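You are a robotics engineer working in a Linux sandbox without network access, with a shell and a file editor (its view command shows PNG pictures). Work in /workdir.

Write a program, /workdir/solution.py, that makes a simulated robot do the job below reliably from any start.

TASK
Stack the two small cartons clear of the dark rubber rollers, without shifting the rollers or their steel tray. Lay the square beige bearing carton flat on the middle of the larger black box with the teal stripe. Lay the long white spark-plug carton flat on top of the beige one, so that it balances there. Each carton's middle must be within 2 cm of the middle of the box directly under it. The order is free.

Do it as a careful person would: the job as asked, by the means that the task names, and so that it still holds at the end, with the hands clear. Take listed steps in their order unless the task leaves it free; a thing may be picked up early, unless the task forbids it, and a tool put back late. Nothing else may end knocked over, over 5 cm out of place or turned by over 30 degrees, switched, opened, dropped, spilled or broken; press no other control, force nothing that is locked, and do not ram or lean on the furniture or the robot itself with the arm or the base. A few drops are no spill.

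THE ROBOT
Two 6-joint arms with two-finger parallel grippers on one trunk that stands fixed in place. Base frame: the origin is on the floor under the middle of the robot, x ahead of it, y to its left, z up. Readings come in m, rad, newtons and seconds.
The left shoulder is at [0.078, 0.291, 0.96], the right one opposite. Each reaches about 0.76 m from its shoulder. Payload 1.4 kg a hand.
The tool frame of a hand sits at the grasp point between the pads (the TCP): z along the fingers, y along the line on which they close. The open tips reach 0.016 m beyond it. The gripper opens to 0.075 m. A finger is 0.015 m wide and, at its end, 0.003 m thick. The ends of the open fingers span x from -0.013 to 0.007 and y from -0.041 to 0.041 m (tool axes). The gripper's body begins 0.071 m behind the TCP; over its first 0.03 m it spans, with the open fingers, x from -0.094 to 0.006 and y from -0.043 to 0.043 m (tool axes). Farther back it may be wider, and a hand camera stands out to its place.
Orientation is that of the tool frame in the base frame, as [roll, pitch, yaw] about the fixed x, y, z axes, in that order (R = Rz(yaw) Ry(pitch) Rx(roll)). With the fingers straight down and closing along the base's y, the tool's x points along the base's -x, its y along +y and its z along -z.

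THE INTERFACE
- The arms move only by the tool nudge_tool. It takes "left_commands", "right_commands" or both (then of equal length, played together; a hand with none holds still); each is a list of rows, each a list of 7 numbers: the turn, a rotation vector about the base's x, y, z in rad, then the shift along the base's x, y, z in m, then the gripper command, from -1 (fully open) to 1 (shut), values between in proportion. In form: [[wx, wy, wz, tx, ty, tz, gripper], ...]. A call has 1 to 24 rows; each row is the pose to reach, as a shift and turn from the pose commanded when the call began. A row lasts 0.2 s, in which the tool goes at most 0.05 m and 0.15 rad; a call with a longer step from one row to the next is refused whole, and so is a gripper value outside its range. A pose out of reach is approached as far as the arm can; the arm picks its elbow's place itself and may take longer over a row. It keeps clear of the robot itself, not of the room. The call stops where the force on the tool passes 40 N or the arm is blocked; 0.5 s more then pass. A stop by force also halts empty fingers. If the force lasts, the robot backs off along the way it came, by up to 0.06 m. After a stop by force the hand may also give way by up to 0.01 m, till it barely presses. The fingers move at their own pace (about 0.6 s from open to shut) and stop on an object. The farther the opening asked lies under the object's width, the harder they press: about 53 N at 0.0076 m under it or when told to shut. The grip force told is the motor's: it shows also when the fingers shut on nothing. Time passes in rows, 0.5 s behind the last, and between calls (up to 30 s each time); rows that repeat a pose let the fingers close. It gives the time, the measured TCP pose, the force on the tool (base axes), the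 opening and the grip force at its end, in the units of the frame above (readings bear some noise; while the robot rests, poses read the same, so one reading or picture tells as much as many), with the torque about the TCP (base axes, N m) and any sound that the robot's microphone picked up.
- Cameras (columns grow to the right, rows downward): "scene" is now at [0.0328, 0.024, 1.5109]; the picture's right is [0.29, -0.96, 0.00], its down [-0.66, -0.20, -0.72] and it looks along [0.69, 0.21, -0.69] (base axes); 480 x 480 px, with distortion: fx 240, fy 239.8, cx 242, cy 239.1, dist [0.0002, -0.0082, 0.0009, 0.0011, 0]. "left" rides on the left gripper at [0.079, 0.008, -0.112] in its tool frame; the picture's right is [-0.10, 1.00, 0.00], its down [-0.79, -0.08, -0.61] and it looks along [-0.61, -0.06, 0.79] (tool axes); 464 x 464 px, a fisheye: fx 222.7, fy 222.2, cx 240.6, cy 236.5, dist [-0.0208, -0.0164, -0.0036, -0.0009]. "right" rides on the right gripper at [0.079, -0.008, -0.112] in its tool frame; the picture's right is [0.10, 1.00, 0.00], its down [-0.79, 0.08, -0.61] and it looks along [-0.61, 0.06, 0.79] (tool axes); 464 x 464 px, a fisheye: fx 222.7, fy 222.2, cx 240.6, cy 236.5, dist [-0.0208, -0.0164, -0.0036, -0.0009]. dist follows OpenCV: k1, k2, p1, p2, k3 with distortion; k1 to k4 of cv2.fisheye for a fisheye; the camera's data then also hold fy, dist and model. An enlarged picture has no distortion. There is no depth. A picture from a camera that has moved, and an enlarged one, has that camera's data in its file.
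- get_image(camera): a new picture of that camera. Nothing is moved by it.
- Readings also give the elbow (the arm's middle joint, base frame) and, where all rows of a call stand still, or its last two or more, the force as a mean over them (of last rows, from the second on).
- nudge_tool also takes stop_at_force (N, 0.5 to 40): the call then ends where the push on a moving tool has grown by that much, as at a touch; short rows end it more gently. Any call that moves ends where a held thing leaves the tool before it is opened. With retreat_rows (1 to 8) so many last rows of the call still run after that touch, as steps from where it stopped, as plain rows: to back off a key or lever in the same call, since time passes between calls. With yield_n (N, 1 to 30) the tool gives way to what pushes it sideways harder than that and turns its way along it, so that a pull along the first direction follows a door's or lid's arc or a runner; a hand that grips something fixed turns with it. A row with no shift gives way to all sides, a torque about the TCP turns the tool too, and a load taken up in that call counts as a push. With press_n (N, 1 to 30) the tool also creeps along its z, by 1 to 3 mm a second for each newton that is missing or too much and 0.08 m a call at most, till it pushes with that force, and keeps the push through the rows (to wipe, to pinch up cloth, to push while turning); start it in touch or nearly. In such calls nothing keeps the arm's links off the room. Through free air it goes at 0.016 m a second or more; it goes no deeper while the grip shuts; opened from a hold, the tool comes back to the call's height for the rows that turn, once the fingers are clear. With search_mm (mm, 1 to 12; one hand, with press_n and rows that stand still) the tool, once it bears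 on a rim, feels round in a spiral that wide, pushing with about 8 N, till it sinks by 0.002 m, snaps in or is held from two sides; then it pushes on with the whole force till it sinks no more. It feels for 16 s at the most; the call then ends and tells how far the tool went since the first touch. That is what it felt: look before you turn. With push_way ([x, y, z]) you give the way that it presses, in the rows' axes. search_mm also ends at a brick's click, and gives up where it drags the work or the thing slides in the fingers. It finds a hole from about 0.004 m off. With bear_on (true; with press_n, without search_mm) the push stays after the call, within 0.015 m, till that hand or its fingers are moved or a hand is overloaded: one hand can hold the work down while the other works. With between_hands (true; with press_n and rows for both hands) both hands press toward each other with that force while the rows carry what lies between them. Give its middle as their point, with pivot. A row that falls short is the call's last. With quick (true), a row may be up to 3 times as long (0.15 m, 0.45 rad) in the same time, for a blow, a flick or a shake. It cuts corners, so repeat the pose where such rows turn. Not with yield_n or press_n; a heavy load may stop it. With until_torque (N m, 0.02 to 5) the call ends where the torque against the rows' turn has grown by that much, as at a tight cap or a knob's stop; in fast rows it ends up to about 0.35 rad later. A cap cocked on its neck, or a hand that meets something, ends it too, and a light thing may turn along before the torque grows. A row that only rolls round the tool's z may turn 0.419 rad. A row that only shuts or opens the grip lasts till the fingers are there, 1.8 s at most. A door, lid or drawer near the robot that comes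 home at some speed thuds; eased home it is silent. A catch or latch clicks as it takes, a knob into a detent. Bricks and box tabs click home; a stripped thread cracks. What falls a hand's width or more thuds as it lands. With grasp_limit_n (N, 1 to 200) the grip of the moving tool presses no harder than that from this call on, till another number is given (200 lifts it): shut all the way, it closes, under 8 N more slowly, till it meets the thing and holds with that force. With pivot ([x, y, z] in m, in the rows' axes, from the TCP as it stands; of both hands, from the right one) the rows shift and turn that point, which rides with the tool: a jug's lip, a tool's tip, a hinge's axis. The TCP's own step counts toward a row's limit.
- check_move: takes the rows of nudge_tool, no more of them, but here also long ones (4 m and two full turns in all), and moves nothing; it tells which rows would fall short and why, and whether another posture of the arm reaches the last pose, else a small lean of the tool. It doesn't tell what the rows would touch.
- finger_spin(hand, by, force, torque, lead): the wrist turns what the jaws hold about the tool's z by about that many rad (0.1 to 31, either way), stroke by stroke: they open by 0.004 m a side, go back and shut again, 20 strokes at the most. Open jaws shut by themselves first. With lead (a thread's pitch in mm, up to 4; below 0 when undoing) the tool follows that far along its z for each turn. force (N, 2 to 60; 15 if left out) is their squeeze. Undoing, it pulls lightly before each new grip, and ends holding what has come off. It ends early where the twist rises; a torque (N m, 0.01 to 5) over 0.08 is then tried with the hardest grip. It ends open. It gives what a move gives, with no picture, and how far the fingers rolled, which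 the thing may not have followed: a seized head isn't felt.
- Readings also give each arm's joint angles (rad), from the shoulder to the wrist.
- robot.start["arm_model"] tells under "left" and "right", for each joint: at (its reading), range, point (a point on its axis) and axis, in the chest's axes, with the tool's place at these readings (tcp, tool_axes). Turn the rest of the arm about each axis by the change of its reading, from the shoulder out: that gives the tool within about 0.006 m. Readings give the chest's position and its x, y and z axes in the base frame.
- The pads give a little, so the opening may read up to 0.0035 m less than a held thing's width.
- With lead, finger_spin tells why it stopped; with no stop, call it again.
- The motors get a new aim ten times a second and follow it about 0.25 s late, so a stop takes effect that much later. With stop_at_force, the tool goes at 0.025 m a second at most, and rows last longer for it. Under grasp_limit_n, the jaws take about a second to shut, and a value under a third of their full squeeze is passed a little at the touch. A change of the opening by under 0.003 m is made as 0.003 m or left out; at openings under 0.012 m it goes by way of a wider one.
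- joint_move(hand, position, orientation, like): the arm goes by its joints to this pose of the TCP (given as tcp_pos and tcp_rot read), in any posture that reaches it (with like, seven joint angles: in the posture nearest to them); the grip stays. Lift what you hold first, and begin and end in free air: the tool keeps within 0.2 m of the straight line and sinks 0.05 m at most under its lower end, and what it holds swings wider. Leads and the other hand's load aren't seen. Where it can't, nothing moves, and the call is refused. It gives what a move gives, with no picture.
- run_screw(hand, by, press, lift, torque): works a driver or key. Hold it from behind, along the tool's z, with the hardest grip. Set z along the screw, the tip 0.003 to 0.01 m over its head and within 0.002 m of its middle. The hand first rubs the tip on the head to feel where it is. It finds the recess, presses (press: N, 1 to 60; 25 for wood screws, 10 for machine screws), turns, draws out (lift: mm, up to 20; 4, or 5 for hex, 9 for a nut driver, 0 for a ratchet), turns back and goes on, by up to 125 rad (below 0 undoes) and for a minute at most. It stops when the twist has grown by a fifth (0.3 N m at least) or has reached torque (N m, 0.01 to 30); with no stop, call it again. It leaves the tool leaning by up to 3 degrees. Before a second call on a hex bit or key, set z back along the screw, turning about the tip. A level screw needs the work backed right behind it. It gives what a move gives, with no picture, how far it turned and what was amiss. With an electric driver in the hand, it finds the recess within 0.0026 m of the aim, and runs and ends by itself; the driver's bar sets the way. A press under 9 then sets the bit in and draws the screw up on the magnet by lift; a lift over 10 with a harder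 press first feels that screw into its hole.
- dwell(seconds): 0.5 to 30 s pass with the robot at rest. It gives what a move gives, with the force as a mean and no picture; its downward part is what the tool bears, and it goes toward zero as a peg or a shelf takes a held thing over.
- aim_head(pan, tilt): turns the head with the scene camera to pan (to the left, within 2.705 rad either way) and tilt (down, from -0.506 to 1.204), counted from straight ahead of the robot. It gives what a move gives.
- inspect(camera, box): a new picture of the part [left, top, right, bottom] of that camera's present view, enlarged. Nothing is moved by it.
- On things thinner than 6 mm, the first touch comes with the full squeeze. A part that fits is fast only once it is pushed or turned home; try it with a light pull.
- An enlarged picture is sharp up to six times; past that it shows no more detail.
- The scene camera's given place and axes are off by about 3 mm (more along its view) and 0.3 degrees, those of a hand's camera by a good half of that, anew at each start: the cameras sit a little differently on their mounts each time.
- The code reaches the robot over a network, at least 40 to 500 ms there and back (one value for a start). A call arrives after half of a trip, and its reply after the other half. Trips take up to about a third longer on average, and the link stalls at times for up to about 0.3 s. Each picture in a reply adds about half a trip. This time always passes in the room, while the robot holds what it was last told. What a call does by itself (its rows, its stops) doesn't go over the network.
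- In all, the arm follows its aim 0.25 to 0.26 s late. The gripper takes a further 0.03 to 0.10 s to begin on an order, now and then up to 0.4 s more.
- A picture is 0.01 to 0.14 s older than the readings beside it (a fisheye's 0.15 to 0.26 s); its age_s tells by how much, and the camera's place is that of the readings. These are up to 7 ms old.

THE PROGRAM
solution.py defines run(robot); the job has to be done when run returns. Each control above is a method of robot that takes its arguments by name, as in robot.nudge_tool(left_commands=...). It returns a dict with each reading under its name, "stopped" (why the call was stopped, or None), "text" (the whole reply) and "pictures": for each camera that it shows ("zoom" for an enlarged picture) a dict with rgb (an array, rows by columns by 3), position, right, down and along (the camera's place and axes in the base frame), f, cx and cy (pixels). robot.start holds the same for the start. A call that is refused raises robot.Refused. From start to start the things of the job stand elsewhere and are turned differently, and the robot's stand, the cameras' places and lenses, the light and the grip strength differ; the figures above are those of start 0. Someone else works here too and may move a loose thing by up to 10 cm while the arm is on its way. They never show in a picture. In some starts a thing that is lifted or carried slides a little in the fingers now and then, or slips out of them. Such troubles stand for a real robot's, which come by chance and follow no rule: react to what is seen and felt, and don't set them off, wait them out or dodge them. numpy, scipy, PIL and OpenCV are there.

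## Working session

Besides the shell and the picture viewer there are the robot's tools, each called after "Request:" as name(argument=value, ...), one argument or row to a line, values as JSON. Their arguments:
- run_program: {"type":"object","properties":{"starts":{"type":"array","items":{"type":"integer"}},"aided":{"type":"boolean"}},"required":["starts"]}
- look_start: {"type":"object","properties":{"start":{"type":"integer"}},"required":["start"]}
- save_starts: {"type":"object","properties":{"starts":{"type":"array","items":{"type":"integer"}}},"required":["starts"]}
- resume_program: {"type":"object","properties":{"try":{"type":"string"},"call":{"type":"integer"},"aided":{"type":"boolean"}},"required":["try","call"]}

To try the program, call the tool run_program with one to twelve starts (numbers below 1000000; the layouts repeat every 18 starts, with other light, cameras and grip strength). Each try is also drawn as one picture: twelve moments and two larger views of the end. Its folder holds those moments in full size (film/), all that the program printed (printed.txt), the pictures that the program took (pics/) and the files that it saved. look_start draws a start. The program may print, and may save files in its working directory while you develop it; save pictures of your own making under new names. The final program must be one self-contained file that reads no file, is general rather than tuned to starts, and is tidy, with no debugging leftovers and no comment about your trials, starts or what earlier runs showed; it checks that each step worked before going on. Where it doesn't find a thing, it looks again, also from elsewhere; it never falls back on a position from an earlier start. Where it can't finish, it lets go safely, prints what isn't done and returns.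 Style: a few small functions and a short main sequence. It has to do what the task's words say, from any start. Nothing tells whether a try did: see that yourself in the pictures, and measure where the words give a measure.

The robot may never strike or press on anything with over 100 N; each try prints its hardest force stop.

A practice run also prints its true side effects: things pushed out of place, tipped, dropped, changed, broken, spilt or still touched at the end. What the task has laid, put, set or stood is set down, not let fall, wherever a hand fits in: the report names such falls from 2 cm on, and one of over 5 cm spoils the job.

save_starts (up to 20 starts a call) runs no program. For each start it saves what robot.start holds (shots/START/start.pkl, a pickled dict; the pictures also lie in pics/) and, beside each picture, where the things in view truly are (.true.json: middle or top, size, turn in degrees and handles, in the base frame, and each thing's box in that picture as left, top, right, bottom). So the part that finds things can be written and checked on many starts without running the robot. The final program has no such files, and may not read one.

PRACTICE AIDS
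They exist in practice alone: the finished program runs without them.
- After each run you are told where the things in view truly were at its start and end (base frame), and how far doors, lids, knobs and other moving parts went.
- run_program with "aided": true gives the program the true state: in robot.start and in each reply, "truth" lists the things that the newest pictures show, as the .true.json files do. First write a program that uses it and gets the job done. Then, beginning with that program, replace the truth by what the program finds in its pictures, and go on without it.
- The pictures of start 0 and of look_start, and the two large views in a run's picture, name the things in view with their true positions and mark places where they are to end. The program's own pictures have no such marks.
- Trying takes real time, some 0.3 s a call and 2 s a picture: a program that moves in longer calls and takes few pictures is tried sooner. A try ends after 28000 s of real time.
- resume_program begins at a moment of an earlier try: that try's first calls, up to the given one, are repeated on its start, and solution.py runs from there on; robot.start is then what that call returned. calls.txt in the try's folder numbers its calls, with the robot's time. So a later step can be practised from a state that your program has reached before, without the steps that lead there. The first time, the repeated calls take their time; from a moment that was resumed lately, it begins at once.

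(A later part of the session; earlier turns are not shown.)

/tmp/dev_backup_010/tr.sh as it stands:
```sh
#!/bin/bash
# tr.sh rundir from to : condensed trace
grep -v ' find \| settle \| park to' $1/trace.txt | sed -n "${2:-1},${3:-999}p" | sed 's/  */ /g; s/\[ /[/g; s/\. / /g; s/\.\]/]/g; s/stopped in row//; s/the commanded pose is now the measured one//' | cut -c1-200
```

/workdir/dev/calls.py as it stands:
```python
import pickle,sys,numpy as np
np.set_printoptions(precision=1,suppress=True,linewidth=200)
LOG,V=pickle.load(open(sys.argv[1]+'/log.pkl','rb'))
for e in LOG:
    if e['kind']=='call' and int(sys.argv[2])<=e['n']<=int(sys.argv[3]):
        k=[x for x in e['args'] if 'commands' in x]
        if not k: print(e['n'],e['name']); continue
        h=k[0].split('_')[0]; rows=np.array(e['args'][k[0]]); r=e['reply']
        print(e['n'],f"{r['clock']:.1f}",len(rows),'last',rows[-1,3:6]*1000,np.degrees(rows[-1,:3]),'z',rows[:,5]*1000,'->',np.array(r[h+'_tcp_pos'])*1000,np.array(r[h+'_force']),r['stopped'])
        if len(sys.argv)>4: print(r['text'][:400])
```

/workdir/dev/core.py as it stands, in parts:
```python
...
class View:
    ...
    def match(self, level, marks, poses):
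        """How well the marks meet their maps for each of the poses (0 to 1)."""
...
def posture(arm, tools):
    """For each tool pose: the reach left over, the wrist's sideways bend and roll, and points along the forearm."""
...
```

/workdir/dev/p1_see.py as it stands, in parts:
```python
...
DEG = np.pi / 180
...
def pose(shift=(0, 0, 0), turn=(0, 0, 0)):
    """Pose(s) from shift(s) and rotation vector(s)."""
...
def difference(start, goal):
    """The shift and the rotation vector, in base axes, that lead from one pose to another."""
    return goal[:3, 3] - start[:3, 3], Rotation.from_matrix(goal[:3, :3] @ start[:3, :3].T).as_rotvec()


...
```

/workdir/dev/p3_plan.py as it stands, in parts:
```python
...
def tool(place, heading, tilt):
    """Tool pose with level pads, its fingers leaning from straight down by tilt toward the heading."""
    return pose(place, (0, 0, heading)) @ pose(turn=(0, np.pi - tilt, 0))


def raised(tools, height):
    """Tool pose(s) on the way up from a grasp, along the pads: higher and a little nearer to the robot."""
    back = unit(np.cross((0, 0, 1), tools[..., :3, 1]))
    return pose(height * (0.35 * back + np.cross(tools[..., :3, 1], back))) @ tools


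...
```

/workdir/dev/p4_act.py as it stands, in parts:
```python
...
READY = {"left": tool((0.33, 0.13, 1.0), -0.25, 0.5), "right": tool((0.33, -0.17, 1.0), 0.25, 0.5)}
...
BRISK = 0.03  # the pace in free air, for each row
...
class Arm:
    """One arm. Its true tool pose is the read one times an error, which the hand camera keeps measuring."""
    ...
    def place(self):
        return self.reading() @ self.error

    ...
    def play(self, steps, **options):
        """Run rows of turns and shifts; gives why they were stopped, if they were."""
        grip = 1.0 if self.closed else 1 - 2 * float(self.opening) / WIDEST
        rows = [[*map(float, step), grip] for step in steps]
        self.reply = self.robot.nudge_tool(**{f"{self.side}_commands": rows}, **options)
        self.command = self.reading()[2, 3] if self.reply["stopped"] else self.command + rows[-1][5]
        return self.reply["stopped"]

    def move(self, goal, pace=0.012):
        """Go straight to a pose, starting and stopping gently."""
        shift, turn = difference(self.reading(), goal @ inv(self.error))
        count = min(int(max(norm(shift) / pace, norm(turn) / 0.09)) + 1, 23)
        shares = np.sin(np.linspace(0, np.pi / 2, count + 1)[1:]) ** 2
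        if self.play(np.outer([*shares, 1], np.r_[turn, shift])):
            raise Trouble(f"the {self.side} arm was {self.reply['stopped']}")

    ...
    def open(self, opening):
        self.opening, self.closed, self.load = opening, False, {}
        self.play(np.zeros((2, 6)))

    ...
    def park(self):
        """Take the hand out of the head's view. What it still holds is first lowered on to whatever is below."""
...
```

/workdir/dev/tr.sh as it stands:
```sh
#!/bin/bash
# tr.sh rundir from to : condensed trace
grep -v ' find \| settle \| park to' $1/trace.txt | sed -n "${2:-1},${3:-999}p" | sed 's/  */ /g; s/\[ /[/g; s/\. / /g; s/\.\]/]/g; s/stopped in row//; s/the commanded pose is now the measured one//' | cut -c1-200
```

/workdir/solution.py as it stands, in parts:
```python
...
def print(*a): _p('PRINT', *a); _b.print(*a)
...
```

```bash
cd /workdir/dev && ls ../runs | tail -8; d=$(ls -d ../runs/014*16*); ./tr.sh $d | cut -c1-220 | head -120
```

```text
013_start8
013_start9
014_start15
014_start16
014_start3003
014_start600006
014_start8
014_start9
 truth beari [693 -72 842] 0/20 brake [624 137 820] -56/0 spark [587 -90 850] 0/0
 stack False beige 0.00 white 0.37 loose 0.82
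WORLD black [625.7 142.3 820 ] tray [623.6 -84.8 812.5] beige [697.6 -66.1 839.8] [179 -20 1] white [589 -84 850] [180 0 0]
STEP ('right', 'white', array([554.4, 58.6, 800 ])) table cost 0.1 open 56 rel [180 0 0] left err [0 0 0] [0 0 0] right err [0 0 0] [0 0 0]
 12s #6 r pick to [330 -170 1000] hd 14 tl 29 x1 off [-4.9 -1.7 -1 ] 0.8 lag -1 w 56.0 F [-1.9 -2.6 -1.8]
 15s #7 r pick to [549.6 -83.7 961.3] hd -0 tl 39 x1 off [2 1.1 5.4] 1.0 lag 4 w 56.0 F [-3.8 -2.8 -1 ]
 truth beari [693 -72 842] 0/20 brake [624 137 820] -56/0 spark [587 -90 850] 0/0
 v2 locate all 0.55 d [-0.8 0 -7.8] [-2.2 -2.2 -0.5]
 v2 sight white 0.81 d [-0.6 0.1 0.2] [0 1 0.3]
 18s #10 r approach to [559.1 -83.8 934.4] hd -0 tl 35 x1 off [-1.5 1.4 -0.2] 0.6 lag 4 w 56.0 F [-1.5 -0.1 1.1]
 19s #11 r approach to [563.6 -83.8 921.5] hd -0 tl 35 x1 off [1.7 0.7 4.3] 0.6 lag 8 w 56.0 F [-0.8 0.3 2.3]
 20s #12 r approach to [565 -83.8 917.3] hd -0 tl 35 x1 off [-0 0.2 0.1] 0.2 lag 9 w 56.0 F [0.8 0.9 1.6]
 truth beari [693 -72 842] 0/20 brake [624 137 820] -56/0 spark [587 -90 850] 0/0
 v3 sight white 0.80 d [0.3 -2.3 0.5] [0 0 -0.2]
 23s #15 r approach to [571.9 -83.8 897.8] hd -0 tl 35 x1 off [0.2 -0.2 0.3] 0.2 lag 9 w 56.0 F [0 0.6 1.1]
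 24s #16 r approach to [575.2 -83.8 888.4] hd -0 tl 35 x1 off [-0 0 -0.9] 0.3 lag 8 w 56.0 F [-0.9 0.2 1.1]
 truth beari [693 -72 842] 0/20 brake [624 137 820] -56/0 spark [587 -90 850] 0/0
 v4 sight white 0.72 d [0.5 0.1 -0 ] [-0.1 -0 -0.3]
 26s #19 r approach to [581.4 -83.8 870.7] hd -0 tl 35 x1 off [-0.4 -0 -0.2] 0.4 lag 7 w 56.0 F [-1.1 -0.4 1 ]
 27s #20 r approach to [584.4 -83.8 862.1] hd -0 tl 35 x1 off [-3.6 -1.7 -6.3] 0.9 lag 1 w 56.0 F [-5.7 -4.1 -0.1]
 shut 0.0276 8.1
 32s #22 r carry to [573.5 -83.7 912.2] hd 0 tl 35 x1 off [-2 -3.8 -17.7] 2.1 lag -14 w 27.6 F [0.5 -0.3 -2.9]
 truth beari [694 -72 842] 0/20 brake [624 137 820] -56/0 spark [575 -96 886] 0/2
 v5 check_hold white 0.61 d [0.3 -0.2 3.6] [-0.6 -0.4 -0.8]
 v5 locate all 0.49 d [0.1 3 -0.9] [0.1 -0.3 -0.2]
 36s #25 r carry to [562.5 -38.9 883.9] hd 10 tl 35 x1 off [0.4 -1.2 7.1] 0.9 lag -7 w 27.6 F [0 -0.5 -0.1]
 truth beari [694 -72 842] 0/20 brake [624 137 820] -56/0 spark [566 -47 882] 9/1
 v6 check_hold white 0.65 d [0.2 0.3 0.5] [0.2 -0.8 -0 ]
 v6 locate all 0.42 d [0.5 2.3 -2 ] [0.3 -0.7 -0.1]
 39s #28 r carry to [551.8 6.1 880.3] hd 20 tl 36 x1 off [1.2 0.3 9.1] 1.3 lag 2 w 27.6 F [-0.5 -1.9 0.8]
 truth beari [694 -72 842] 0/20 brake [624 137 820] -56/0 spark [554 1 881] 20/3
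 v7 check_hold white 0.62 d [-0 0 0.2] [-0 0 0]
 v7 locate all 0.49 d [-2.1 0.5 0.2] [-0 0.5 -0.3]
 43s #31 r carry to [543 52 873.5] hd 30 tl 36 x1 off [1.1 -0.1 0.3] 0.5 lag 2 w 27.6 F [-3.9 -4.6 -1 ]
 truth beari [694 -72 842] 0/20 brake [624 137 820] -56/0 spark [547 46 866] 30/2
 v8 check_hold white 0.60 d [0.5 0.1 -0.1] [0.1 0.1 -0.3]
 v8 locate all 0.49 d [-1 2.1 -0.6] [0.4 -0.4 -0 ]
 46s #34 r lay to [546.2 53.4 851.1] hd 31 tl 35 x1 off [-1.8 -1.2 -2.2] 0.7 lag 0 w 27.6 F [-7.3 -4.8 -1.2]
 46s #35 r lay to [549.8 55.6 839.1] hd 31 tl 35 x1 off [1.2 1.4 3.5] 0.4 lag 4 w 27.6 F [-3.1 -1.8 0.2]
 48s #36 r lay to [550.3 55.9 837.4] hd 31 tl 35 x1 off [-0.5 0.2 -1.3] 0.2 lag 2 w 27.6 F [-9.2 -6.7 -0.1]
 truth beari [694 -72 842] 0/20 brake [624 137 820] -56/0 spark [552 52 830] 31/0
 v9 check_hold white 0.59 d [-0.2 -0.2 -0.2] [0 -0.2 0.1]
 v9 locate all 0.50 d [0.9 -0.4 0.6] [0.1 -0.3 -0.1]
 50s #39 r lay to [550 55.9 827.9] hd 31 tl 35 x1 off [0.8 1.6 2.8] 0.3 lag 5 w 27.6 F [-0.6 -0.6 0.3]
 51s #40 r lay to [550.4 56.2 826.6] hd 31 tl 35 x1 off [-1 -0.6 -3.1] 0.1 lag 2 w 27.6 F [0.6 0.4 0.8]
 STOPPED  2 (right hand): the force on the tool changed by as much as was asked; the commanded pose now lies on the row's line, as far along as the tool got
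 sink [-1.3 -0.9 -0.9] F [0.6 0.4 0.8] [-5.1 -3.7 0.4]
 55s #43 r lay to [534 45.7 872.9] hd 31 tl 34 x1 off [3.6 2 -6.2] 0.2 lag -6 w 55.7 F [4.7 4 -1 ]
 truth beari [694 -72 842] 0/20 brake [624 137 820] -56/0 spark [549 51 814] 31/0
 stack False beige 0.00 white 0.37 loose 0.71
WORLD black [625.6 142.1 820 ] tray [623.5 -83.9 812.5] beige [698.3 -66.1 839.3] [-91 -1 -21] white [552.3 57.1 814 ] [-149 0 0]
STEP ('right', 'beige', array([625.6, 142.1, 840 ])) black cost 1.6 open 75 rel [90 0 0] left err [0 0 0] [0 0 0] right err [3.8 -5.7 10.3] [1.4 3.4 1.3]
 69s #50 r pick to [330 -170 1000] hd 14 tl 29 x1 off [-3.5 -1.9 1.3] 0.5 lag 1 w 74.7 F [-0.6 -2.1 0.3]
 72s #51 r pick to [631.6 -73 960 ] hd -1 tl 48 x1 off [0.6 2.1 5.4] 0.6 lag 7 w 74.7 F [0.3 0.1 1.1]
 truth beari [694 -72 842] 0/20 brake [624 137 820] -56/0 spark [549 51 814] 31/0
 v12 locate all 0.51 d [-1.2 -8.1 -1.2] [0.2 1.1 1.1]
 v12 sight beige 0.67 d [0.1 -0.1 0.7] [0 -0.7 -0.4]
 76s #54 r approach to [660.2 -64.7 930.7] hd -1 tl 49 x1 off [0.9 -0.2 -0.4] 0.4 lag 6 w 74.7 F [-8.6 -3.7 -0.8]
 77s #55 r approach to [665.9 -65 914.1] hd -1 tl 49 x1 off [-2 -0.7 -0.7] 0.8 lag 6 w 74.7 F [-5.6 -1.9 0.2]
 78s #56 r approach to [668.8 -65.1 906 ] hd -1 tl 49 x1 off [1.1 -0.7 1.2] 0.4 lag 7 w 74.7 F [-2.8 -1.1 1 ]
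 truth beari [694 -72 842] 0/20 brake [624 137 820] -56/0 spark [549 51 814] 31/0
 v13 sight beige 0.71 d [0.4 0.1 0.5] [0.1 0 -0.2]
 80s #59 r approach to [675.3 -65.4 887.2] hd -1 tl 49 x1 off [-1.4 0.4 -3.4] 0.5 lag 3 w 74.7 F [3.1 2.9 0.6]
 81s #60 r approach to [679.3 -65.6 876 ] hd -1 tl 49 x1 off [0.9 1.2 4.3] 0.6 lag 8 w 74.7 F [-5.6 -2.6 0.4]
 82s #61 r approach to [679.3 -65.6 876 ] hd -1 tl 49 x1 off [1.4 0.5 -1.4] 0.2 lag 6 w 74.7 F [-8.1 -4.4 -0.9]
 truth beari [694 -72 842] 0/20 brake [624 137 820] -56/0 spark [549 51 814] 31/0
 v14 sight beige 0.68 d [-1.2 -0.3 0.4] [-0 -0 -0.4]
 84s #64 r approach to [685.4 -65.8 858.6] hd -1 tl 49 x1 off [1.3 0.7 5.3] 0.6 lag 11 w 74.7 F [0.2 -0.1 1.6]
 86s #65 r approach to [687.2 -65.9 853.4] hd -1 tl 49 x1 off [-2 -0.5 -9.1] 1.0 lag 2 w 74.7 F [1.9 1.2 -0.4]
 shut 0.0549 14.4
 90s #67 r carry to [674.5 -65.7 894.7] hd -1 tl 48 x1 off [-3.1 -4 -20.6] 2.4 lag -19 w 54.9 F [-1.7 -1.2 -2.4]
 truth beari [680 -78 873] -1/22 brake [624 137 820] -56/0 spark [549 51 814] 31/0
 v15 check_hold beige 0.66 d [0 0.5 10.3] [0.4 -0.9 0.6]
 v15 locate all 0.41 d [0.5 5.3 1.1] [-0 -0.7 0.3]
 94s #70 r carry to [656.8 -16 879 ] hd 4 tl 52 x1 off [-0.6 -1.9 -0.4] 0.4 lag -20 w 54.9 F [1.4 1 -2.5]
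 truth beari [666 -22 875] 5/16 brake [624 137 820] -56/0 spark [549 51 814] 31/0
 v16 check_hold beige 0.62 d [0.5 -0.3 0.2] [0.3 -0 0.3]
 v16 locate all 0.46 d [-1.1 1.1 -1.6] [0.1 -0.2 0.2]
 97s #73 r carry to [642.6 34.5 873.2] hd 10 tl 56 x1 off [0.5 -0 3 ] 0.2 lag -16 w 54.9 F [0.6 -0.3 -1.5]
 truth beari [652 31 874] 10/12 brake [624 137 820] -56/0 spark [549 51 814] 31/0
 v17 check_hold beige 0.56 d [-0.7 0.4 -0.6] [0.3 0 0.4]
 v17 locate all 0.47 d [-1.9 0.6 1.1] [0 -0.1 0.3]
 100s #76 r carry to [625.1 85 880.7] hd 15 tl 60 x1 off [0.6 0.6 8.6] 1.0 lag -8 w 54.9 F [-4.9 -3.8 -2.5]
 truth beari [637 83 888] 16/7 brake [624 137 820] -56/0 spark [549 51 814] 31/0
 v18 check_hold beige 0.60 d [0.8 -0.5 0.4] [-0.1 0.1 -0.5]
 v18 locate all 0.55 d [-1.4 0.1 -2.2] [-0.1 0.3 -0.4]
 104s #79 r carry to [609.2 136.1 888.9] hd 20 tl 64 x1 off [1.4 -1.1 3.9] 0.4 lag -4 w 54.9 F [-5.5 -6.2 -0.5]
 truth beari [620 133 893] 21/4 brake [624 137 820] -56/0 spark [549 51 814] 31/0
 v19 check_hold beige 0.63 d [-0.1 0.4 0.3] [-0.2 -0 0.3]
 v19 locate all 0.54 d [-1.6 0.4 -0.1] [-0.3 -0.2 0.1]
 v19 sight black 0.62 d [0.7 1.1 0.3] [-0.2 0.2 1.1]
 107s #82 r lay to [611.9 136.9 876.2] hd 19 tl 58 x1 off [-1.5 0 -6 ] 0.7 lag -10 w 54.9 F [-1.9 -2 -2.5]
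 truth beari [621 136 871] 20/10 brake [624 137 820] -56/0 spark [549 51 814] 31/0
 v20 check_hold beige 0.65 d [0.9 0.3 -0.1] [-0 0.2 -0.1]
 v20 locate all 0.52 d [1.4 -0.9 -0.2] [0 0 -0]
 v20 sight black 0.57 d [0.5 1.1 0.3] [-0.1 0.3 1.3]
 110s #85 r lay to [612.8 136.8 860.7] hd 19 tl 58 x1 off [1.6 3.7 7.9] 0.8 lag -2 w 54.9 F [3.7 4 -1.2]
 110s #86 r lay to [613.1 136.9 859.6] hd 19 tl 58 x1 off [0.5 0.7 -4.8] 0.2 lag -7 w 54.9 F [-0.8 -0.3 0.1]
 STOPPED  2 (right hand): the force on the tool changed by as much as was asked; the commanded pose now lies on the row's line, as far along as the tool got
 sink [-0.2 0.2 -0.2] F [-0.8 -0.3 0.1] [0.6 1.3 -0.4]
 114s #89 r lay to [597.1 132.5 904.8] hd 19 tl 59 x1 off [3.8 0.1 -7.5] 0.4 lag -7 w 74.9 F [6.3 5.1 0 ]
 truth beari [621 138 850] 21/0 brake [624 137 820] -56/0 spark [549 51 814] 31/0
 stack False beige 0.00 white 0.28 loose 0.71
WORLD black [625.8 142.8 820 ] tray [623.7 -85.1 812.5] beige [623.1 142.9 850 ] [-160 0 0] white [552.3 57 814 ] [-149 0 0]
STEP ('right', 'white', array([623.1, 142.9, 860 ])) beige cost 0.3 open 56 rel [180 0 0] left err [0 0 0] [0 0 0] right err [10.9 -5.8 13 ] [1.5 3.1 -0.3]
 129s #96 r pick to [330 -170 1000] hd 14 tl 29 x1 off [-6.2 -4.9 -3.3] 1.4 lag -3 w 56.8 F [-2.2 -1.5 -0.7]
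 132s #97 r pick to [516.9 35.9 960 ] hd 31 tl 63 x1 off [2.5 -1.1 1.9] 0.7 lag -1 w 56.8 F [-4.2 -3.2 -0.5]
 truth beari [621 138 850] 21/0 brake [624 137 820] -56/0 spark [549 51 814] 31/0
 v23 locate all 0.57 d [1.1 -0.3 1.8] [0.4 -0.1 -0.8]
 v23 sight white 0.80 d [0.9 0.8 -1.1] [-0.2 0.5 0.7]
 136s #100 r approach to [519.6 37.3 915.9] hd 31 tl 62 x1 off [2.5 3.6 8.1] 1.2 lag 7 w 56.8 F [0.8 0.3 2.2]
 137s #101 r approach to [525.6 40.9 895.9] hd 31 tl 62 x1 off [-2.8 -0.9 -5.9] 1.0 lag 1 w 56.8 F [-2.9 -2.4 2.5]
 138s #102 r approach to [530.6 44 879 ] hd 31 tl 62 x1 off [-2.4 0.1 -1.6] 0.5 lag -1 w 56.8 F [-4.4 -1.9 1.8]
 truth beari [621 138 850] 21/0 brake [624 137 820] -56/0 spark [549 51 814] 31/0
 v24 sight white 0.64 d [0.6 -2.3 1.6] [0.1 -0.3 -0.2]
 140s #105 r approach to [537.2 48.1 856.9] hd 31 tl 62 x1 off [2.2 1.4 3.2] 0.8 lag 2 w 56.8 F [-2.6 -0.7 0.7]
 142s #106 r approach to [539.6 49.5 849 ] hd 31 tl 62 x1 off [-1.4 -0.2 -1.4] 0.2 lag 1 w 56.8 F [-2.6 -1.7 0.7]
 truth beari [621 138 850] 21/0 brake [624 137 820] -56/0 spark [549 51 814] 31/0
 v25 sight white 0.54 d [0.7 2.2 0 ] [0.2 -0.5 0.6]
 144s #109 r approach to [545.2 52.9 830.2] hd 31 tl 62 x1 off [-0.5 -1.1 -0.8] 0.7 lag 0 w 56.8 F [-4 -3.2 1.3]
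```

```bash
cd /workdir/dev && cat t_joint.py t_miss.py; python3 calls.py ../runs/014_start16 59 66
```

```text
"""true minus read joint angles at each hand look with a good all-fit"""
import pickle,glob,sys
from core import *
from kin import S,fk,ik
np.set_printoptions(precision=1,suppress=True,linewidth=200)
d=sys.argv[1]; side=sys.argv[2]; N=int(sys.argv[3])
DATA=[]; LOG,V=pickle.load(open(d+'/log.pkl','rb')); last=None; done=set(); W=None; m=S['arm_model'][side]; prevq=None; dq=None
for e in LOG:
    if e['kind']=='world': W=e['world']
    if e['kind']=='call' and side+'_commands' in e['args']:
        q=np.array(e['reply'][side+'_joint angles'])
        dq=None if last is None else q-np.array(last[side+'_joint angles']); last=e['reply']
    if e['kind']=='call' and e['name']=='get_image': cam=e['args']['camera']
    if e['kind']=='fit' and cam==side and e['who'] in('locate','sight') and e['view'] not in done and len(done)<N:
        done.add(e['view'])
        R=pose(last[side+'_tcp_pos'],Rotation.from_euler('xyz',last[side+'_tcp_rot']).as_rotvec())
        v=View(V[e['view']]); v.eye,v.axes=e['eye'],e['axes']
        things={n:inv(R)@W[n] for n in e['every']}
        best=max((fit([v],things,np.eye(4),np.repeat((r,6*r),3),e['boxes']) for r in (.01,.015,.015)),key=lambda b:b[1])
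        T=R@inv(best[0]); q=np.array(last[side+'_joint angles'])
        q0,_=ik(m,R[:3,3],R[:3,:3],q); q1,r=ik(m,T[:3,3],T[:3,:3],q)
        idx=[0,1,3,4,5,6]
        print(f"v{e['view']} {best[1]:.2f} eye",e['eye']*1000,'err',(T-R)[:3,3]*1000,'dq',np.degrees(q1-q0)[idx],'q',np.degrees(q)[idx].round(),'last',np.degrees(dq)[idx].round(), f"age {V[e['view']].get('age_s',0):.2f}")
        DATA.append((e['view'],best[1],q,R,T,e['eye']))
from scipy.optimize import least_squares
def pred(x,q,R):
    o=np.zeros(7); o[idx]=x[:6]
    a,A=fk(m,q); b,B=fk(m,q+o)
    return R[:3,3]+b-a, B@A.T@R[:3,:3]
def res(x):
    out=[]
    for v,mt,q,R,T,eye in DATA:
        p,P=pred(x,q,R); out.append(np.r_[(T[:3,3]-p)*1000,Rotation.from_matrix(T[:3,:3]@P.T).as_rotvec()/DEG*2])
    return np.array(out)
r=least_squares(lambda x:res(x).ravel(),np.zeros(6),loss='cauchy',f_scale=2)
print('offsets',np.degrees(r.x))
for D,e in zip(DATA,res(r.x)): print(D[0],f'q4 {np.degrees(D[2][3]):.0f} moved {norm(D[5]-np.median([k[5] for k in DATA],0))*1000:.1f}',e[:3],e[3:]/2)
import pickle,glob,sys,re,numpy as np
from collections import defaultdict
np.set_printoptions(precision=1,suppress=True,linewidth=200)
G=defaultdict(list)
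for d in sorted(sum([glob.glob(f'/workdir/runs/{p}_*') for p in sys.argv[1:]],[])):
    if d.endswith('012_start8'): continue
    LOG,V=pickle.load(open(d+'/log.pkl','rb'))
    calls={e['n']:e for e in LOG if e['kind']=='call'}
    who={}
    for line in open(d+'/trace.txt'):
        m=re.match(r'\s+\d+s #(\d+) (.) (\w+) to .* x(\d+) off \[(.*?)\]',line)
        if m:
            for i in range(int(m[1])-int(m[4])+1,int(m[1])+1): who[i]=m[3]
    pos={};prev={}
    for n,e in calls.items():
        r=e['reply']; k=[x for x in e['args'] if 'commands' in x]
        if k:
            h=k[0].split('_')[0]; rows=np.array(e['args'][k[0]]); p=np.array(r[h+'_tcp_pos'])
            if not abs(rows[:,:6]).any(): pos[h]=p; continue
            back=len(rows)==5 and rows[0,5]>rows[-1,5]+.01
            L=np.linalg.norm(rows[-1,3:6])
            kind='back' if back else 'down%s'%('<12' if L<.012 else '<36' if L<.036 else 'long') if rows[-1,5]<-.5*L else 'other'
            if who.get(n) in('approach','lay'): G[who[n],kind,'after '+prev.get(h,'')[:4]].append((p-pos[h]-rows[-1,3:6])*1000)
            pos[h]=p; prev[h]=kind
for k in sorted(G):
    x=np.array(G[k])
    if len(x)>3: print(k,len(x),'mean',x.mean(0),'sd',x.std(0),'z pct',np.percentile(x[:,2],[0,5,50,95,100]))
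59 80.1 3 last [  5.8   0.6 -19.3] [-0.4 -0.1 -0. ] z [ -9.6 -19.3 -19.3] -> [668.5 -67.3 895.7] [3.1 2.9 0.6] None
60 81.1 2 last [ 5.3 -0.6 -8. ] [-0.  -0.5 -0. ] z [-8. -8.] -> [674.6 -66.8 892. ] [-5.6 -2.6  0.4] None
61 82.1 2 last [-0.8 -1.1 -4.3] [-0.4  0.5  0. ] z [-4.3 -4.3] -> [675.2 -67.4 886.3] [-8.1 -4.4 -0.9] None
62 82.9 1 last [0. 0. 0.] [0. 0. 0.] z [0.] -> [675.2 -67.4 886.3] [-8.2 -3.3  0. ] None
63 get_image
64 84.5 3 last [  3.5  -1.  -15.6] [-0.2  0.1  0.2] z [ -7.8 -15.6 -15.6] -> [679.9 -67.8 875.9] [ 0.2 -0.1  1.6] None
65 85.5 2 last [  0.6  -0.7 -10.4] [-0.2  0.5 -0.1] z [-10.4 -10.4] -> [678.6 -68.9 856.5] [ 1.9  1.2 -0.4] None
66 88.1 4 last [0. 0. 0.] [0. 0. 0.] z [0. 0. 0. 0.] -> [678.8 -69.  855.1] [-2.6 -1.9 -0.8] None
```

```bash
cd /workdir/dev && cp p4_act.py old/p4_v014.py && cat > probe_desc.py <<'EOF'

import pickle
def _slow(arm, shift, turn=(0,0,0), pace=0.003):
    count = min(int(norm(shift) / pace) + 1, 23)
    shares = np.sin(np.linspace(0, np.pi / 2, count + 1)[1:]) ** 2
    arm.play(np.outer([*shares, 1], np.r_[turn, shift]))
def _lin(arm, shift, turn=(0,0,0), pace=0.003):
    count = min(int(norm(shift) / pace) + 1, 23)
    shares = np.linspace(0, 1, count + 1)[1:]
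    arm.play(np.outer([*shares, 1], np.r_[turn, shift]))
def s0(arm, goal, log):
    for _ in range(10):
        offset = (arm.place() - goal)[:3, 3]; log.append(offset)
        if offset[2] < 0.002 and abs(offset @ goal[:3, 1]) < 0.002: return
        arm.move(raised(goal, max(offset[2] / 2 - 0.004, 0)))
def s1(arm, goal, log):
    for _ in range(10):
        offset = (arm.place() - goal)[:3, 3]; log.append(offset)
        if offset[2] < 0.002 and abs(offset @ goal[:3, 1]) < 0.002: return
        arm.move(raised(goal, max(offset[2] / 2 - 0.004, 0)), 0.002)
def s2(arm, goal, log, pace=0.002, f=_slow):
    up = (raised(goal, 1) - goal)[:3, 3]
    for _ in range(10):
        offset = (arm.place() - goal)[:3, 3]; log.append(offset)
        if offset[2] < 0.002 and abs(offset @ goal[:3, 1]) < 0.002: return
        drop = max(offset[2] - max(offset[2] / 2 - 0.004, 0), 0)
        f(arm, -drop * up - (offset @ goal[:3, 1]) * goal[:3, 1], pace=pace)
def s3(arm, goal, log): s2(arm, goal, log, 0.012)
def s4(arm, goal, log):
    up = (raised(goal, 1) - goal)[:3, 3]
    for i in range(10):
        offset = (arm.place() - goal)[:3, 3]; log.append(offset)
        if offset[2] < 0.002 and abs(offset @ goal[:3, 1]) < 0.002: return
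        if i == 0: arm.move(raised(goal, max(offset[2] / 2 - 0.004, 0)), 0.002); continue
        _slow(arm, -np.clip(offset[2], 0, 0.004) * up - (offset @ goal[:3, 1]) * goal[:3, 1], pace=0.002)
def run(robot):
    arm, rng, out = Arm(robot, "right"), np.random.default_rng(1), []
    arm.park(); arm.move(READY["right"], BRISK)
    for trial in range(8):
        far = trial % 2 == 0
        goal0 = tool((0.685, -0.075, 0.895), rng.normal() * 0.05, 48 * DEG) if far else tool((rng.uniform(.52, .6), rng.uniform(-.09, 0), 0.895), rng.uniform(0, .5), rng.uniform(33, 60) * DEG)
        noise = rng.normal(size=(2, 3)) * 0.0015
        for k, s in enumerate((s0, s1, s2, s3, s4)):
            arm.move(pose((-.05, 0, 0)) @ raised(goal0, .1), BRISK); arm.move(raised(goal0, .1), BRISK)
            first = s0 if k in (0, 3) else s1
            first(arm, raised(goal0, .055), []); goal = pose(noise[0]) @ goal0
            first(arm, raised(goal, .025), []); goal = pose(noise[1]) @ goal
            log, t = [], arm.reply["clock"]
            s(arm, goal, log); t = arm.reply["clock"] - t
            arm.play(np.zeros((4, 6))); log.append((arm.place() - goal)[:3, 3])
            out.append((trial, k, np.array(log), t, norm(difference(arm.place(), goal)[1])))
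    pickle.dump(out, open("probe.pkl", "wb"))
    arm.park()
EOF
cat p1_see.py p2_find.py p3_plan.py p4_act.py probe_desc.py > ../solution.py && python3 -c "exec(open('/workdir/solution.py').read())"
```

```text
(no output)
```

Request:
run_program(
  starts=[16,3,6],
)

```text
start 16: the program crashed; ended at 82 s after 55 calls; force stops 1, the hardest at 40 N; side effects: bearing box is still touched; picture: runs/015_start16/film.png
truly, at the start (base frame, m): bearing box middle [0.693, -0.072, 0.842], turned 0.0 degrees; brake shoe box middle [0.624, 0.137, 0.82], turned -56.0 degrees; spark plug box middle [0.587, -0.09, 0.85], turned 0.0 degrees; blast air valve middle [0.388, 0.38, 0.935], turned to -0.0 degrees (shut 0.0, open 90.0); handlebar grip middle [0.62, -0.127, 0.819], turned 0.0 degrees; handlebar grip middle [0.62, -0.09, 0.819], turned 0.0 degrees; steel parts tray middle [0.62, -0.09, 0.812], turned 0.0 degrees; handlebar grip middle [0.62, -0.053, 0.819], turned 0.0 degrees
truly, at the end (base frame, m): bearing box middle [0.695, -0.072, 0.842], turned -2.0 degrees; brake shoe box middle [0.624, 0.137, 0.82], turned -56.0 degrees; spark plug box middle [0.587, -0.09, 0.85], turned 0.0 degrees; handlebar grip middle [0.62, -0.09, 0.819], turned 0.0 degrees; handlebar grip middle [0.62, -0.053, 0.819], turned 0.0 degrees; steel parts tray middle [0.62, -0.09, 0.812], turned 0.0 degrees; handlebar grip middle [0.62, -0.127, 0.819], turned 0.0 degrees; filter press door middle [0.774, 0.037, 0.934], turned to 0.0 degrees (shut 0.0, open 110.0); drain jug middle [0.779, -0.288, 0.875], turned -160.0 degrees; blast air valve middle [0.388, 0.38, 0.935], turned to -0.0 degrees (shut 0.0, open 90.0); filter press ram middle [0.86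, 0.04, 1.057], slid to 0.0 (shut 0.0, open 0.155); filter press key middle [0.776, 0.04, 1.13], slid to -0.0 (shut 0.0, open 0.004); waste oil bucket handle middle [0.75, -0.113, 0.438], turned to 93.0 degrees (shut 93.0, open -93.0)
truly, parts that move: blast air valve turns from 0 (shut) to 90 (open) degrees: -0 at the start, -0 to -0 on the way, -0 at the end; filter press door turns from 0 (shut) to 110 (open) degrees: 0 at the start, 0 to 0 on the way, 0 at the end; filter press key slides from 0 (shut) to 4 (open) mm: -0 at the start, -0 to -0 on the way, -0 at the end; filter press ram slides from 0 (shut) to 155 (open) mm: 0 at the start, 0 to 0 on the way, 0 at the end; waste oil bucket handle turns from 93 (shut) to -93 (open) degrees: 93 at the start, 93 to 93 on the way, 93 at the end
Traceback (most recent call last):
  File "solution.py", line 965, in run
    s(arm, goal, log); t = arm.reply["clock"] - t
    ~^^^^^^^^^^^^^^^^
  File "solution.py", line 936, in s1
    arm.move(raised(goal, max(offset[2] / 2 - 0.004, 0)), 0.002)
    ~~~~~~~~^^^^^^^^^^^^^^^^^^^^^^^^^^^^^^^^^^^^^^^^^^^^^^^^^^^^
  File "solution.py", line 641, in move
    raise Trouble(f"the {self.side} arm was {self.reply['stopped']}")
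<run_path>.Trouble: the right arm was stopped in row 8 (right hand): the force on the tool passed its limit at 40 N (the readings are from after the stop); the commanded pose is now the measured one

start 3: the program ran to its end; ended at 1058 s after 659 calls; force stops 0; side effects: none; picture: runs/015_start3/film.png
truly, at the start (base frame, m): bearing box middle [0.693, -0.072, 0.842], turned 0.0 degrees; brake shoe box middle [0.583, 0.162, 0.82], turned 91.0 degrees; spark plug box middle [0.587, -0.09, 0.85], turned 0.0 degrees; blast air valve middle [0.388, 0.38, 0.935], turned to -0.0 degrees (shut 0.0, open 90.0); handlebar grip middle [0.62, -0.127, 0.819], turned 0.0 degrees; handlebar grip middle [0.62, -0.09, 0.819], turned 0.0 degrees; steel parts tray middle [0.62, -0.09, 0.812], turned 0.0 degrees; handlebar grip middle [0.62, -0.053, 0.819], turned 0.0 degrees
truly, at the end (base frame, m): bearing box middle [0.693, -0.072, 0.842], turned 0.0 degrees; brake shoe box middle [0.583, 0.162, 0.82], turned 91.0 degrees; spark plug box middle [0.587, -0.09, 0.85], turned 0.0 degrees; blast air valve middle [0.388, 0.38, 0.935], turned to -0.0 degrees (shut 0.0, open 90.0); handlebar grip middle [0.62, -0.053, 0.819], turned 0.0 degrees; handlebar grip middle [0.62, -0.09, 0.819], turned 0.0 degrees; steel parts tray middle [0.62, -0.09, 0.812], turned 0.0 degrees; handlebar grip middle [0.62, -0.127, 0.819], turned 0.0 degrees
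truly, parts that move: blast air valve turns from 0 (shut) to 90 (open) degrees: -0 at the start, -0 to -0 on the way, -0 at the end; filter press door turns from 0 (shut) to 110 (open) degrees: 0 at the start, 0 to 0 on the way, 0 at the end; filter press key slides from 0 (shut) to 4 (open) mm: -0 at the start, -0 to -0 on the way, -0 at the end; filter press ram slides from 0 (shut) to 155 (open) mm: 0 at the start, 0 to 0 on the way, 0 at the end; waste oil bucket handle turns from 93 (shut) to -93 (open) degrees: 93 at the start, 93 to 93 on the way, 93 at the end

start 6: the program crashed; ended at 534 s after 331 calls; force stops 1, the hardest at 40 N; side effects: none; picture: runs/015_start6/film.png
truly, at the start (base frame, m): bearing box middle [0.693, -0.072, 0.842], turned 0.0 degrees; brake shoe box middle [0.626, 0.066, 0.82], turned -91.0 degrees; spark plug box middle [0.587, -0.09, 0.85], turned 0.0 degrees; blast air valve middle [0.388, 0.38, 0.935], turned to -0.0 degrees (shut 0.0, open 90.0); handlebar grip middle [0.62, -0.127, 0.819], turned 0.0 degrees; handlebar grip middle [0.62, -0.09, 0.819], turned 0.0 degrees; steel parts tray middle [0.62, -0.09, 0.812], turned 0.0 degrees; handlebar grip middle [0.62, -0.053, 0.819], turned 0.0 degrees
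truly, at the end (base frame, m): bearing box middle [0.729, -0.074, 0.824], turned 0.0 degrees; brake shoe box middle [0.626, 0.066, 0.82], turned -91.0 degrees; spark plug box middle [0.587, -0.09, 0.85], turned 0.0 degrees; handlebar grip middle [0.62, -0.09, 0.819], turned 0.0 degrees; handlebar grip middle [0.62, -0.053, 0.819], turned 0.0 degrees; steel parts tray middle [0.62, -0.09, 0.812], turned 0.0 degrees; handlebar grip middle [0.62, -0.127, 0.819], turned 0.0 degrees; filter press door middle [0.774, 0.037, 0.934], turned to 0.0 degrees (shut 0.0, open 110.0); drain jug middle [0.779, -0.288, 0.875], turned -160.0 degrees; blast air valve middle [0.388, 0.38, 0.935], turned to -0.0 degrees (shut 0.0, open 90.0); filter press ram middle [0.86, 0.04, 1.057], slid to 0.0 (shut 0.0, open 0.155); filter press key middle [0.776, 0.04, 1.13], slid to -0.0 (shut 0.0, open 0.004); waste oil bucket handle middle [0.75, -0.113, 0.438], turned to 93.0 degrees (shut 93.0, open -93.0)
truly, parts that move: blast air valve turns from 0 (shut) to 90 (open) degrees: -0 at the start, -0 to -0 on the way, -0 at the end; filter press door turns from 0 (shut) to 110 (open) degrees: 0 at the start, 0 to 0 on the way, 0 at the end; filter press key slides from 0 (shut) to 4 (open) mm: -0 at the start, -0 to -0 on the way, -0 at the end; filter press ram slides from 0 (shut) to 155 (open) mm: 0 at the start, 0 to 0 on the way, 0 at the end; waste oil bucket handle turns from 93 (shut) to -93 (open) degrees: 93 at the start, 93 to 93 on the way, 93 at the end
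Traceback (most recent call last):
  File "solution.py", line 965, in run
    s(arm, goal, log); t = arm.reply["clock"] - t
    ~^^^^^^^^^^^^^^^^
  File "solution.py", line 931, in s0
    arm.move(raised(goal, max(offset[2] / 2 - 0.004, 0)))
    ~~~~~~~~^^^^^^^^^^^^^^^^^^^^^^^^^^^^^^^^^^^^^^^^^^^^^
  File "solution.py", line 641, in move
    raise Trouble(f"the {self.side} arm was {self.reply['stopped']}")
<run_path>.Trouble: the right arm was stopped in row 2 (right hand): the force on the tool passed its limit at 40 N (the readings are from after the stop); the commanded pose is now the measured one
```

```bash
cd /workdir/dev && cat > t_probe.py <<'EOF'
import pickle,glob,sys,numpy as np
np.set_printoptions(precision=1,suppress=True,linewidth=200)
D=sum([pickle.load(open(f,'rb')) for p in sys.argv[1:] for f in glob.glob(f'/workdir/runs/{p}_*/probe.pkl')],[])
for k in sorted({d[1] for d in D}):
    for far in (0,1):
        E=[d for d in D if d[1]==k and d[0]%2==far]; e=np.array([d[2][-1] for d in E])*1000
        print(k,'far ' if far==0 else 'near',len(E),'calls',np.mean([len(d[2])-2 for d in E]).round(1),'t',np.mean([d[3] for d in E]).round(1),'x',np.sort(e[:,0])[[0,len(e)//2,-1]],'y',np.sort(e[:,1])[[0,len(e)//2,-1]],'z',np.sort(e[:,2]),'ang',np.degrees(max(d[4] for d in E)).round(1))
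EOF
python3 t_probe.py 015
sed -i 's/0\.895/0.945/g; s/(0\.685, -0\.075/(0.69, -0.09/' probe_desc.py; cat p1_see.py p2_find.py p3_plan.py p4_act.py probe_desc.py > ../solution.py
```

```text
0 far  4 calls 7.8 t 8.0 x [-5.4 -3.  -2.3] y [-2.  -1.  -0.9] z [-8.8 -0.8  1.1  1.6] ang 1.0
0 near 4 calls 2.5 t 3.0 x [-2.4  1.   1.2] y [-0.9  0.6  0.9] z [-3.2 -2.4 -2.3  1.6] ang 0.9
1 far  4 calls 7.0 t 11.4 x [-7.9 -3.9 -1.5] y [-3.9 -1.5 -1.2] z [-16.1  -4.   -3.2  -0.7] ang 1.8
1 near 4 calls 2.0 t 4.7 x [-1.6 -0.4  0.2] y [-0.9 -0.2  0.4] z [-2.9 -2.3 -0.6  0.6] ang 0.7
2 far  4 calls 2.5 t 5.0 x [-8.4 -4.9 -4.4] y [-0.7  0.2  0.7] z [-5.6  0.   1.3  1.9] ang 0.8
2 near 4 calls 2.2 t 5.0 x [-2.2  1.6  3.4] y [-1.6  0.1  0.2] z [-1.   0.1  0.6  1.1] ang 0.4
3 far  4 calls 3.2 t 3.6 x [-7.7 -3.1 -2.8] y [-0.8 -0.4 -0.1] z [-7.3 -0.4  0.   0.1] ang 0.4
3 near 4 calls 2.0 t 2.4 x [-3.4 -0.7  0.1] y [-2.   0.5  0.9] z [-1.3 -0.3  0.3  1.7] ang 1.2
4 far  4 calls 5.8 t 8.9 x [-10.4  -0.5   2. ] y [-1.1 -0.1  0.2] z [-3.6 -3.6 -1.1  1.3] ang 1.4
4 near 4 calls 3.0 t 5.6 x [-5.3 -0.4  1.4] y [-2.1 -0.1  0.4] z [-4.1 -1.7  1.5  1.6] ang 0.8
```

Request:
run_program(
  starts=[16,6],
  aided=true,
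)

```text
start 16: the program ran to its end; ended at 1199 s after 827 calls; force stops 0; side effects: none; picture: runs/016_start16/film.png
truly, at the start (base frame, m): bearing box middle [0.693, -0.072, 0.842], turned 0.0 degrees; brake shoe box middle [0.624, 0.137, 0.82], turned -56.0 degrees; spark plug box middle [0.587, -0.09, 0.85], turned 0.0 degrees; blast air valve middle [0.388, 0.38, 0.935], turned to -0.0 degrees (shut 0.0, open 90.0); handlebar grip middle [0.62, -0.127, 0.819], turned 0.0 degrees; handlebar grip middle [0.62, -0.09, 0.819], turned 0.0 degrees; steel parts tray middle [0.62, -0.09, 0.812], turned 0.0 degrees; handlebar grip middle [0.62, -0.053, 0.819], turned 0.0 degrees
truly, at the end (base frame, m): bearing box middle [0.693, -0.072, 0.842], turned 0.0 degrees; brake shoe box middle [0.624, 0.137, 0.82], turned -56.0 degrees; spark plug box middle [0.587, -0.09, 0.85], turned 0.0 degrees; blast air valve middle [0.388, 0.38, 0.935], turned to -0.0 degrees (shut 0.0, open 90.0); handlebar grip middle [0.62, -0.053, 0.819], turned 0.0 degrees; handlebar grip middle [0.62, -0.09, 0.819], turned 0.0 degrees; steel parts tray middle [0.62, -0.09, 0.812], turned 0.0 degrees; handlebar grip middle [0.62, -0.127, 0.819], turned 0.0 degrees
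truly, parts that move: blast air valve turns from 0 (shut) to 90 (open) degrees: -0 at the start, -0 to -0 on the way, -0 at the end; filter press door turns from 0 (shut) to 110 (open) degrees: 0 at the start, 0 to 0 on the way, 0 at the end; filter press key slides from 0 (shut) to 4 (open) mm: -0 at the start, -0 to -0 on the way, -0 at the end; filter press ram slides from 0 (shut) to 155 (open) mm: 0 at the start, 0 to 0 on the way, 0 at the end

start 6: the program ran to its end; ended at 1245 s after 832 calls; force stops 0; side effects: none; picture: runs/016_start6/film.png
truly, at the start (base frame, m): bearing box middle [0.693, -0.072, 0.842], turned 0.0 degrees; brake shoe box middle [0.626, 0.066, 0.82], turned -91.0 degrees; spark plug box middle [0.587, -0.09, 0.85], turned 0.0 degrees; blast air valve middle [0.388, 0.38, 0.935], turned to -0.0 degrees (shut 0.0, open 90.0); handlebar grip middle [0.62, -0.127, 0.819], turned 0.0 degrees; handlebar grip middle [0.62, -0.09, 0.819], turned 0.0 degrees; steel parts tray middle [0.62, -0.09, 0.812], turned 0.0 degrees; handlebar grip middle [0.62, -0.053, 0.819], turned 0.0 degrees
truly, at the end (base frame, m): bearing box middle [0.693, -0.072, 0.842], turned 0.0 degrees; brake shoe box middle [0.626, 0.066, 0.82], turned -91.0 degrees; spark plug box middle [0.587, -0.09, 0.85], turned 0.0 degrees; blast air valve middle [0.388, 0.38, 0.935], turned to -0.0 degrees (shut 0.0, open 90.0); handlebar grip middle [0.62, -0.053, 0.819], turned 0.0 degrees; handlebar grip middle [0.62, -0.09, 0.819], turned 0.0 degrees; steel parts tray middle [0.62, -0.09, 0.812], turned 0.0 degrees; handlebar grip middle [0.62, -0.127, 0.819], turned 0.0 degrees
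truly, parts that move: blast air valve turns from 0 (shut) to 90 (open) degrees: -0 at the start, -0 to -0 on the way, -0 at the end; filter press door turns from 0 (shut) to 110 (open) degrees: 0 at the start, 0 to 0 on the way, 0 at the end; filter press key slides from 0 (shut) to 4 (open) mm: -0 at the start, -0 to -0 on the way, -0 at the end; filter press ram slides from 0 (shut) to 155 (open) mm: 0 at the start, 0 to 0 on the way, 0 at the end
```

```bash
cd /workdir/dev && python3 t_probe.py 015 016; python3 - <<'EOF'
import pickle,glob,numpy as np
np.set_printoptions(precision=0,suppress=True,linewidth=200)
for f in glob.glob('/workdir/runs/016_*/probe.pkl'):
    print(f)
    for d in pickle.load(open(f,'rb')):
        if d[0] in (0,2) and d[1] in (0,1,2): print(d[0],d[1],' '.join(f'({x*1000:.0f},{z*1000:.0f})' for x,y,z in d[2]))
EOF
```

```text
0 far  12 calls 8.6 t 8.4 x [-28.7 -20.1  -2.3] y [-6.4 -3.8 -0.9] z [-8.8 -0.8  1.1  1.6  7.5 10.9 12.6 14.7 15.6 17.8 29.8 39.5] ang 2.9
0 near 12 calls 2.1 t 2.4 x [-3.3 -0.2  1.2] y [-1.  -0.4  0.9] z [-3.2 -3.  -2.7 -2.4 -2.3 -0.2  0.2  0.2  0.4  0.9  1.1  1.6] ang 0.9
1 far  12 calls 8.3 t 13.7 x [-21.4 -14.7  -1.5] y [-7.2 -4.6 -1.2] z [-16.1  -4.   -3.7  -3.2  -2.2  -1.8  -0.7   4.    4.6   4.8  10.8  12.5] ang 2.1
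1 near 12 calls 2.3 t 4.9 x [-1.6 -0.1  1.4] y [-0.9 -0.1  0.8] z [-8.  -2.9 -2.9 -2.3 -0.8 -0.6 -0.   0.6  0.6  1.   1.3  1.6] ang 0.7
2 far  12 calls 3.0 t 6.9 x [-22.4 -10.9  -4.4] y [-0.9  0.3  1.2] z [-14.3 -10.5  -7.9  -5.6  -3.9  -3.1  -1.5  -1.5   0.    0.2   1.3   1.9] ang 2.4
2 near 12 calls 2.3 t 4.9 x [-2.2  0.   4.5] y [-1.6  0.   1. ] z [-4.9 -1.4 -1.  -0.4  0.1  0.6  0.9  1.   1.1  1.4  1.4  1.8] ang 0.9
3 far  12 calls 3.2 t 3.8 x [-26.6 -15.5  -2.8] y [-1.5 -0.4  0.5] z [-17.8 -17.1  -8.2  -7.3  -6.5  -4.2  -0.5  -0.5  -0.4   0.    0.1   0.6] ang 1.9
3 near 12 calls 2.3 t 2.6 x [-3.4  0.1  7.7] y [-2.1 -0.6  2.1] z [-1.5 -1.3 -0.7 -0.4 -0.3  0.3  0.3  0.4  0.5  0.8  1.4  1.7] ang 2.0
4 far  12 calls 7.8 t 11.6 x [-25.3 -10.7   2. ] y [-1.8 -0.3  1.6] z [-11.3  -5.7  -4.4  -3.6  -3.6  -2.   -1.6  -1.1   0.1   1.3   6.6  10.2] ang 3.0
4 near 12 calls 3.6 t 6.2 x [-5.3  0.3  4.1] y [-2.1  0.   1.1] z [-4.1 -1.7 -1.3 -0.1  0.2  0.9  1.4  1.4  1.5  1.5  1.6  1.7] ang 1.4
/workdir/runs/016_start6/probe.pkl
0 0 (-38,48) (-37,27) (-34,23) (-31,24) (-29,24) (-28,22) (-28,22) (-27,22) (-26,26) (-24,40) (-23,39)
0 1 (-30,27) (-30,15) (-30,12) (-27,-1) (-23,6) (-21,-2) (-20,-2) (-19,-1) (-19,-2) (-18,-2) (-18,-2)
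0 2 (-33,39) (-25,17) (-20,4) (-18,6) (-15,-0) (-15,0)
2 0 (-36,43) (-35,45) (-34,50) (-27,57) (-27,38) (-31,25) (-32,21) (-31,20) (-34,7) (-30,1) (-19,30)
2 1 (-26,23) (-26,23) (-24,26) (-24,27) (-19,36) (-18,43) (-27,1) (-30,-31) (-19,-3) (-18,2) (-17,5)
2 2 (-29,35) (-20,18) (-13,18) (-12,-2) (-11,-2)
/workdir/runs/016_start16/probe.pkl
0 0 (-33,36) (-32,35) (-31,34) (-30,36) (-30,35) (-28,41) (-27,41) (-26,44) (-24,51) (-20,50) (-29,16)
0 1 (-35,4) (-25,28) (-23,27) (-22,27) (-23,23) (-22,21) (-21,7) (-20,6) (-19,6) (-18,3) (-16,4)
0 2 (-32,24) (-27,35) (-17,7) (-14,8) (-14,-11) (-14,-11)
2 0 (-35,55) (-32,68) (-39,23) (-40,11) (-28,29) (-28,26) (-26,42) (-27,37) (-29,18) (-31,14) (-23,11)
2 1 (-35,31) (-29,16) (-25,24) (-23,45) (-23,31) (-27,12) (-28,-13) (-19,13) (-17,5) (-17,6) (-15,12)
2 2 (-31,21) (-25,22) (-19,9) (-17,-3) (-17,-3)
```

```bash
cd /workdir/dev && cat > t_over.py <<'EOF'
"""per pick: elbow angle, spare reach and the last descent steps"""
import pickle,glob,sys,re
from core import *
np.set_printoptions(precision=1,suppress=True,linewidth=200)
class A: error=np.eye(4)
for d in sorted(sum([glob.glob(f'/workdir/runs/{p}_*') for p in sys.argv[1:]],[])):
    LOG,V=pickle.load(open(d+'/log.pkl','rb')); calls={e['n']:e for e in LOG if e['kind']=='call'}
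    L=open(d+'/trace.txt').read().split('\n')
    for i,l in enumerate(L):
        if l.startswith('  shut'):
            ms=[re.match(r'\s+\d+s #(\d+) (.) (\w+) to .* tl (\d+) x(\d+) off \[(.*?)\]',x) for x in L[:i]]; m=[x for x in ms if x][-1]
            A.side={'l':'left','r':'right'}[m[2]]; r=calls[int(m[1])+1]['reply']; q=r[A.side+'_joint angles']
            R=pose(r[A.side+'_tcp_pos'],Rotation.from_euler('xyz',r[A.side+'_tcp_rot']).as_rotvec())
            print(d[-14:].ljust(14),m[2],l.split()[1],'tilt',m[4],f'spare {posture(A,R[None])[0][0]*1000:.0f} elbow {np.degrees(q[3]):.0f} off',m[6])
EOF
python3 t_over.py 013 014
```

```text
Traceback (most recent call last):
  File "/workdir/dev/t_over.py", line 12, in <module>
    A.side={'l':'left','r':'right'}[m[2]]; r=calls[int(m[1])+1]['reply']; q=r[A.side+'_joint angles']
                                                                            ~^^^^^^^^^^^^^^^^^^^^^^^^
KeyError: 'left_joint angles'
```

```bash
cd /workdir/dev && sed -i "s/r=calls\[int(m\[1\])+1\]\['reply'\]/r=calls[int(m[1])]['reply']/" t_over.py && python3 t_over.py 013 014
```

```text
ns/013_start12 l 0.0559 tilt 47 spare 32 elbow 55 off -0.5  0.2 -0.8
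ns/013_start12 l 0.0274 tilt 32 spare 38 elbow 58 off 0.6 0.2 1.3
ns/013_start15 r 0.0546 tilt 39 spare 44 elbow 61 off 0.4 0.  0.3
ns/013_start15 r 0.0273 tilt 47 spare 152 elbow 104 off -0.4 -0.3 -1.3
ns/013_start26 l 0.0557 tilt 51 spare 25 elbow 50 off -0.5  0.4 -0.5
ns/013_start26 l 0.0274 tilt 38 spare 38 elbow 58 off -0.9  1.  -1.2
uns/013_start3 r 0.0274 tilt 32 spare 37 elbow 57 off -1.6 -0.4 -0.5
uns/013_start3 r 0.0557 tilt 49 spare 11 elbow 38 off 0.4 0.4 0.8Traceback (most recent call last):
  File "/workdir/dev/t_over.py", line 12, in <module>
    A.side={'l':'left','r':'right'}[m[2]]; r=calls[int(m[1])]['reply']; q=r[A.side+'_joint angles']
                                                                          ~^^^^^^^^^^^^^^^^^^^^^^^^
KeyError: 'right_joint angles'
```

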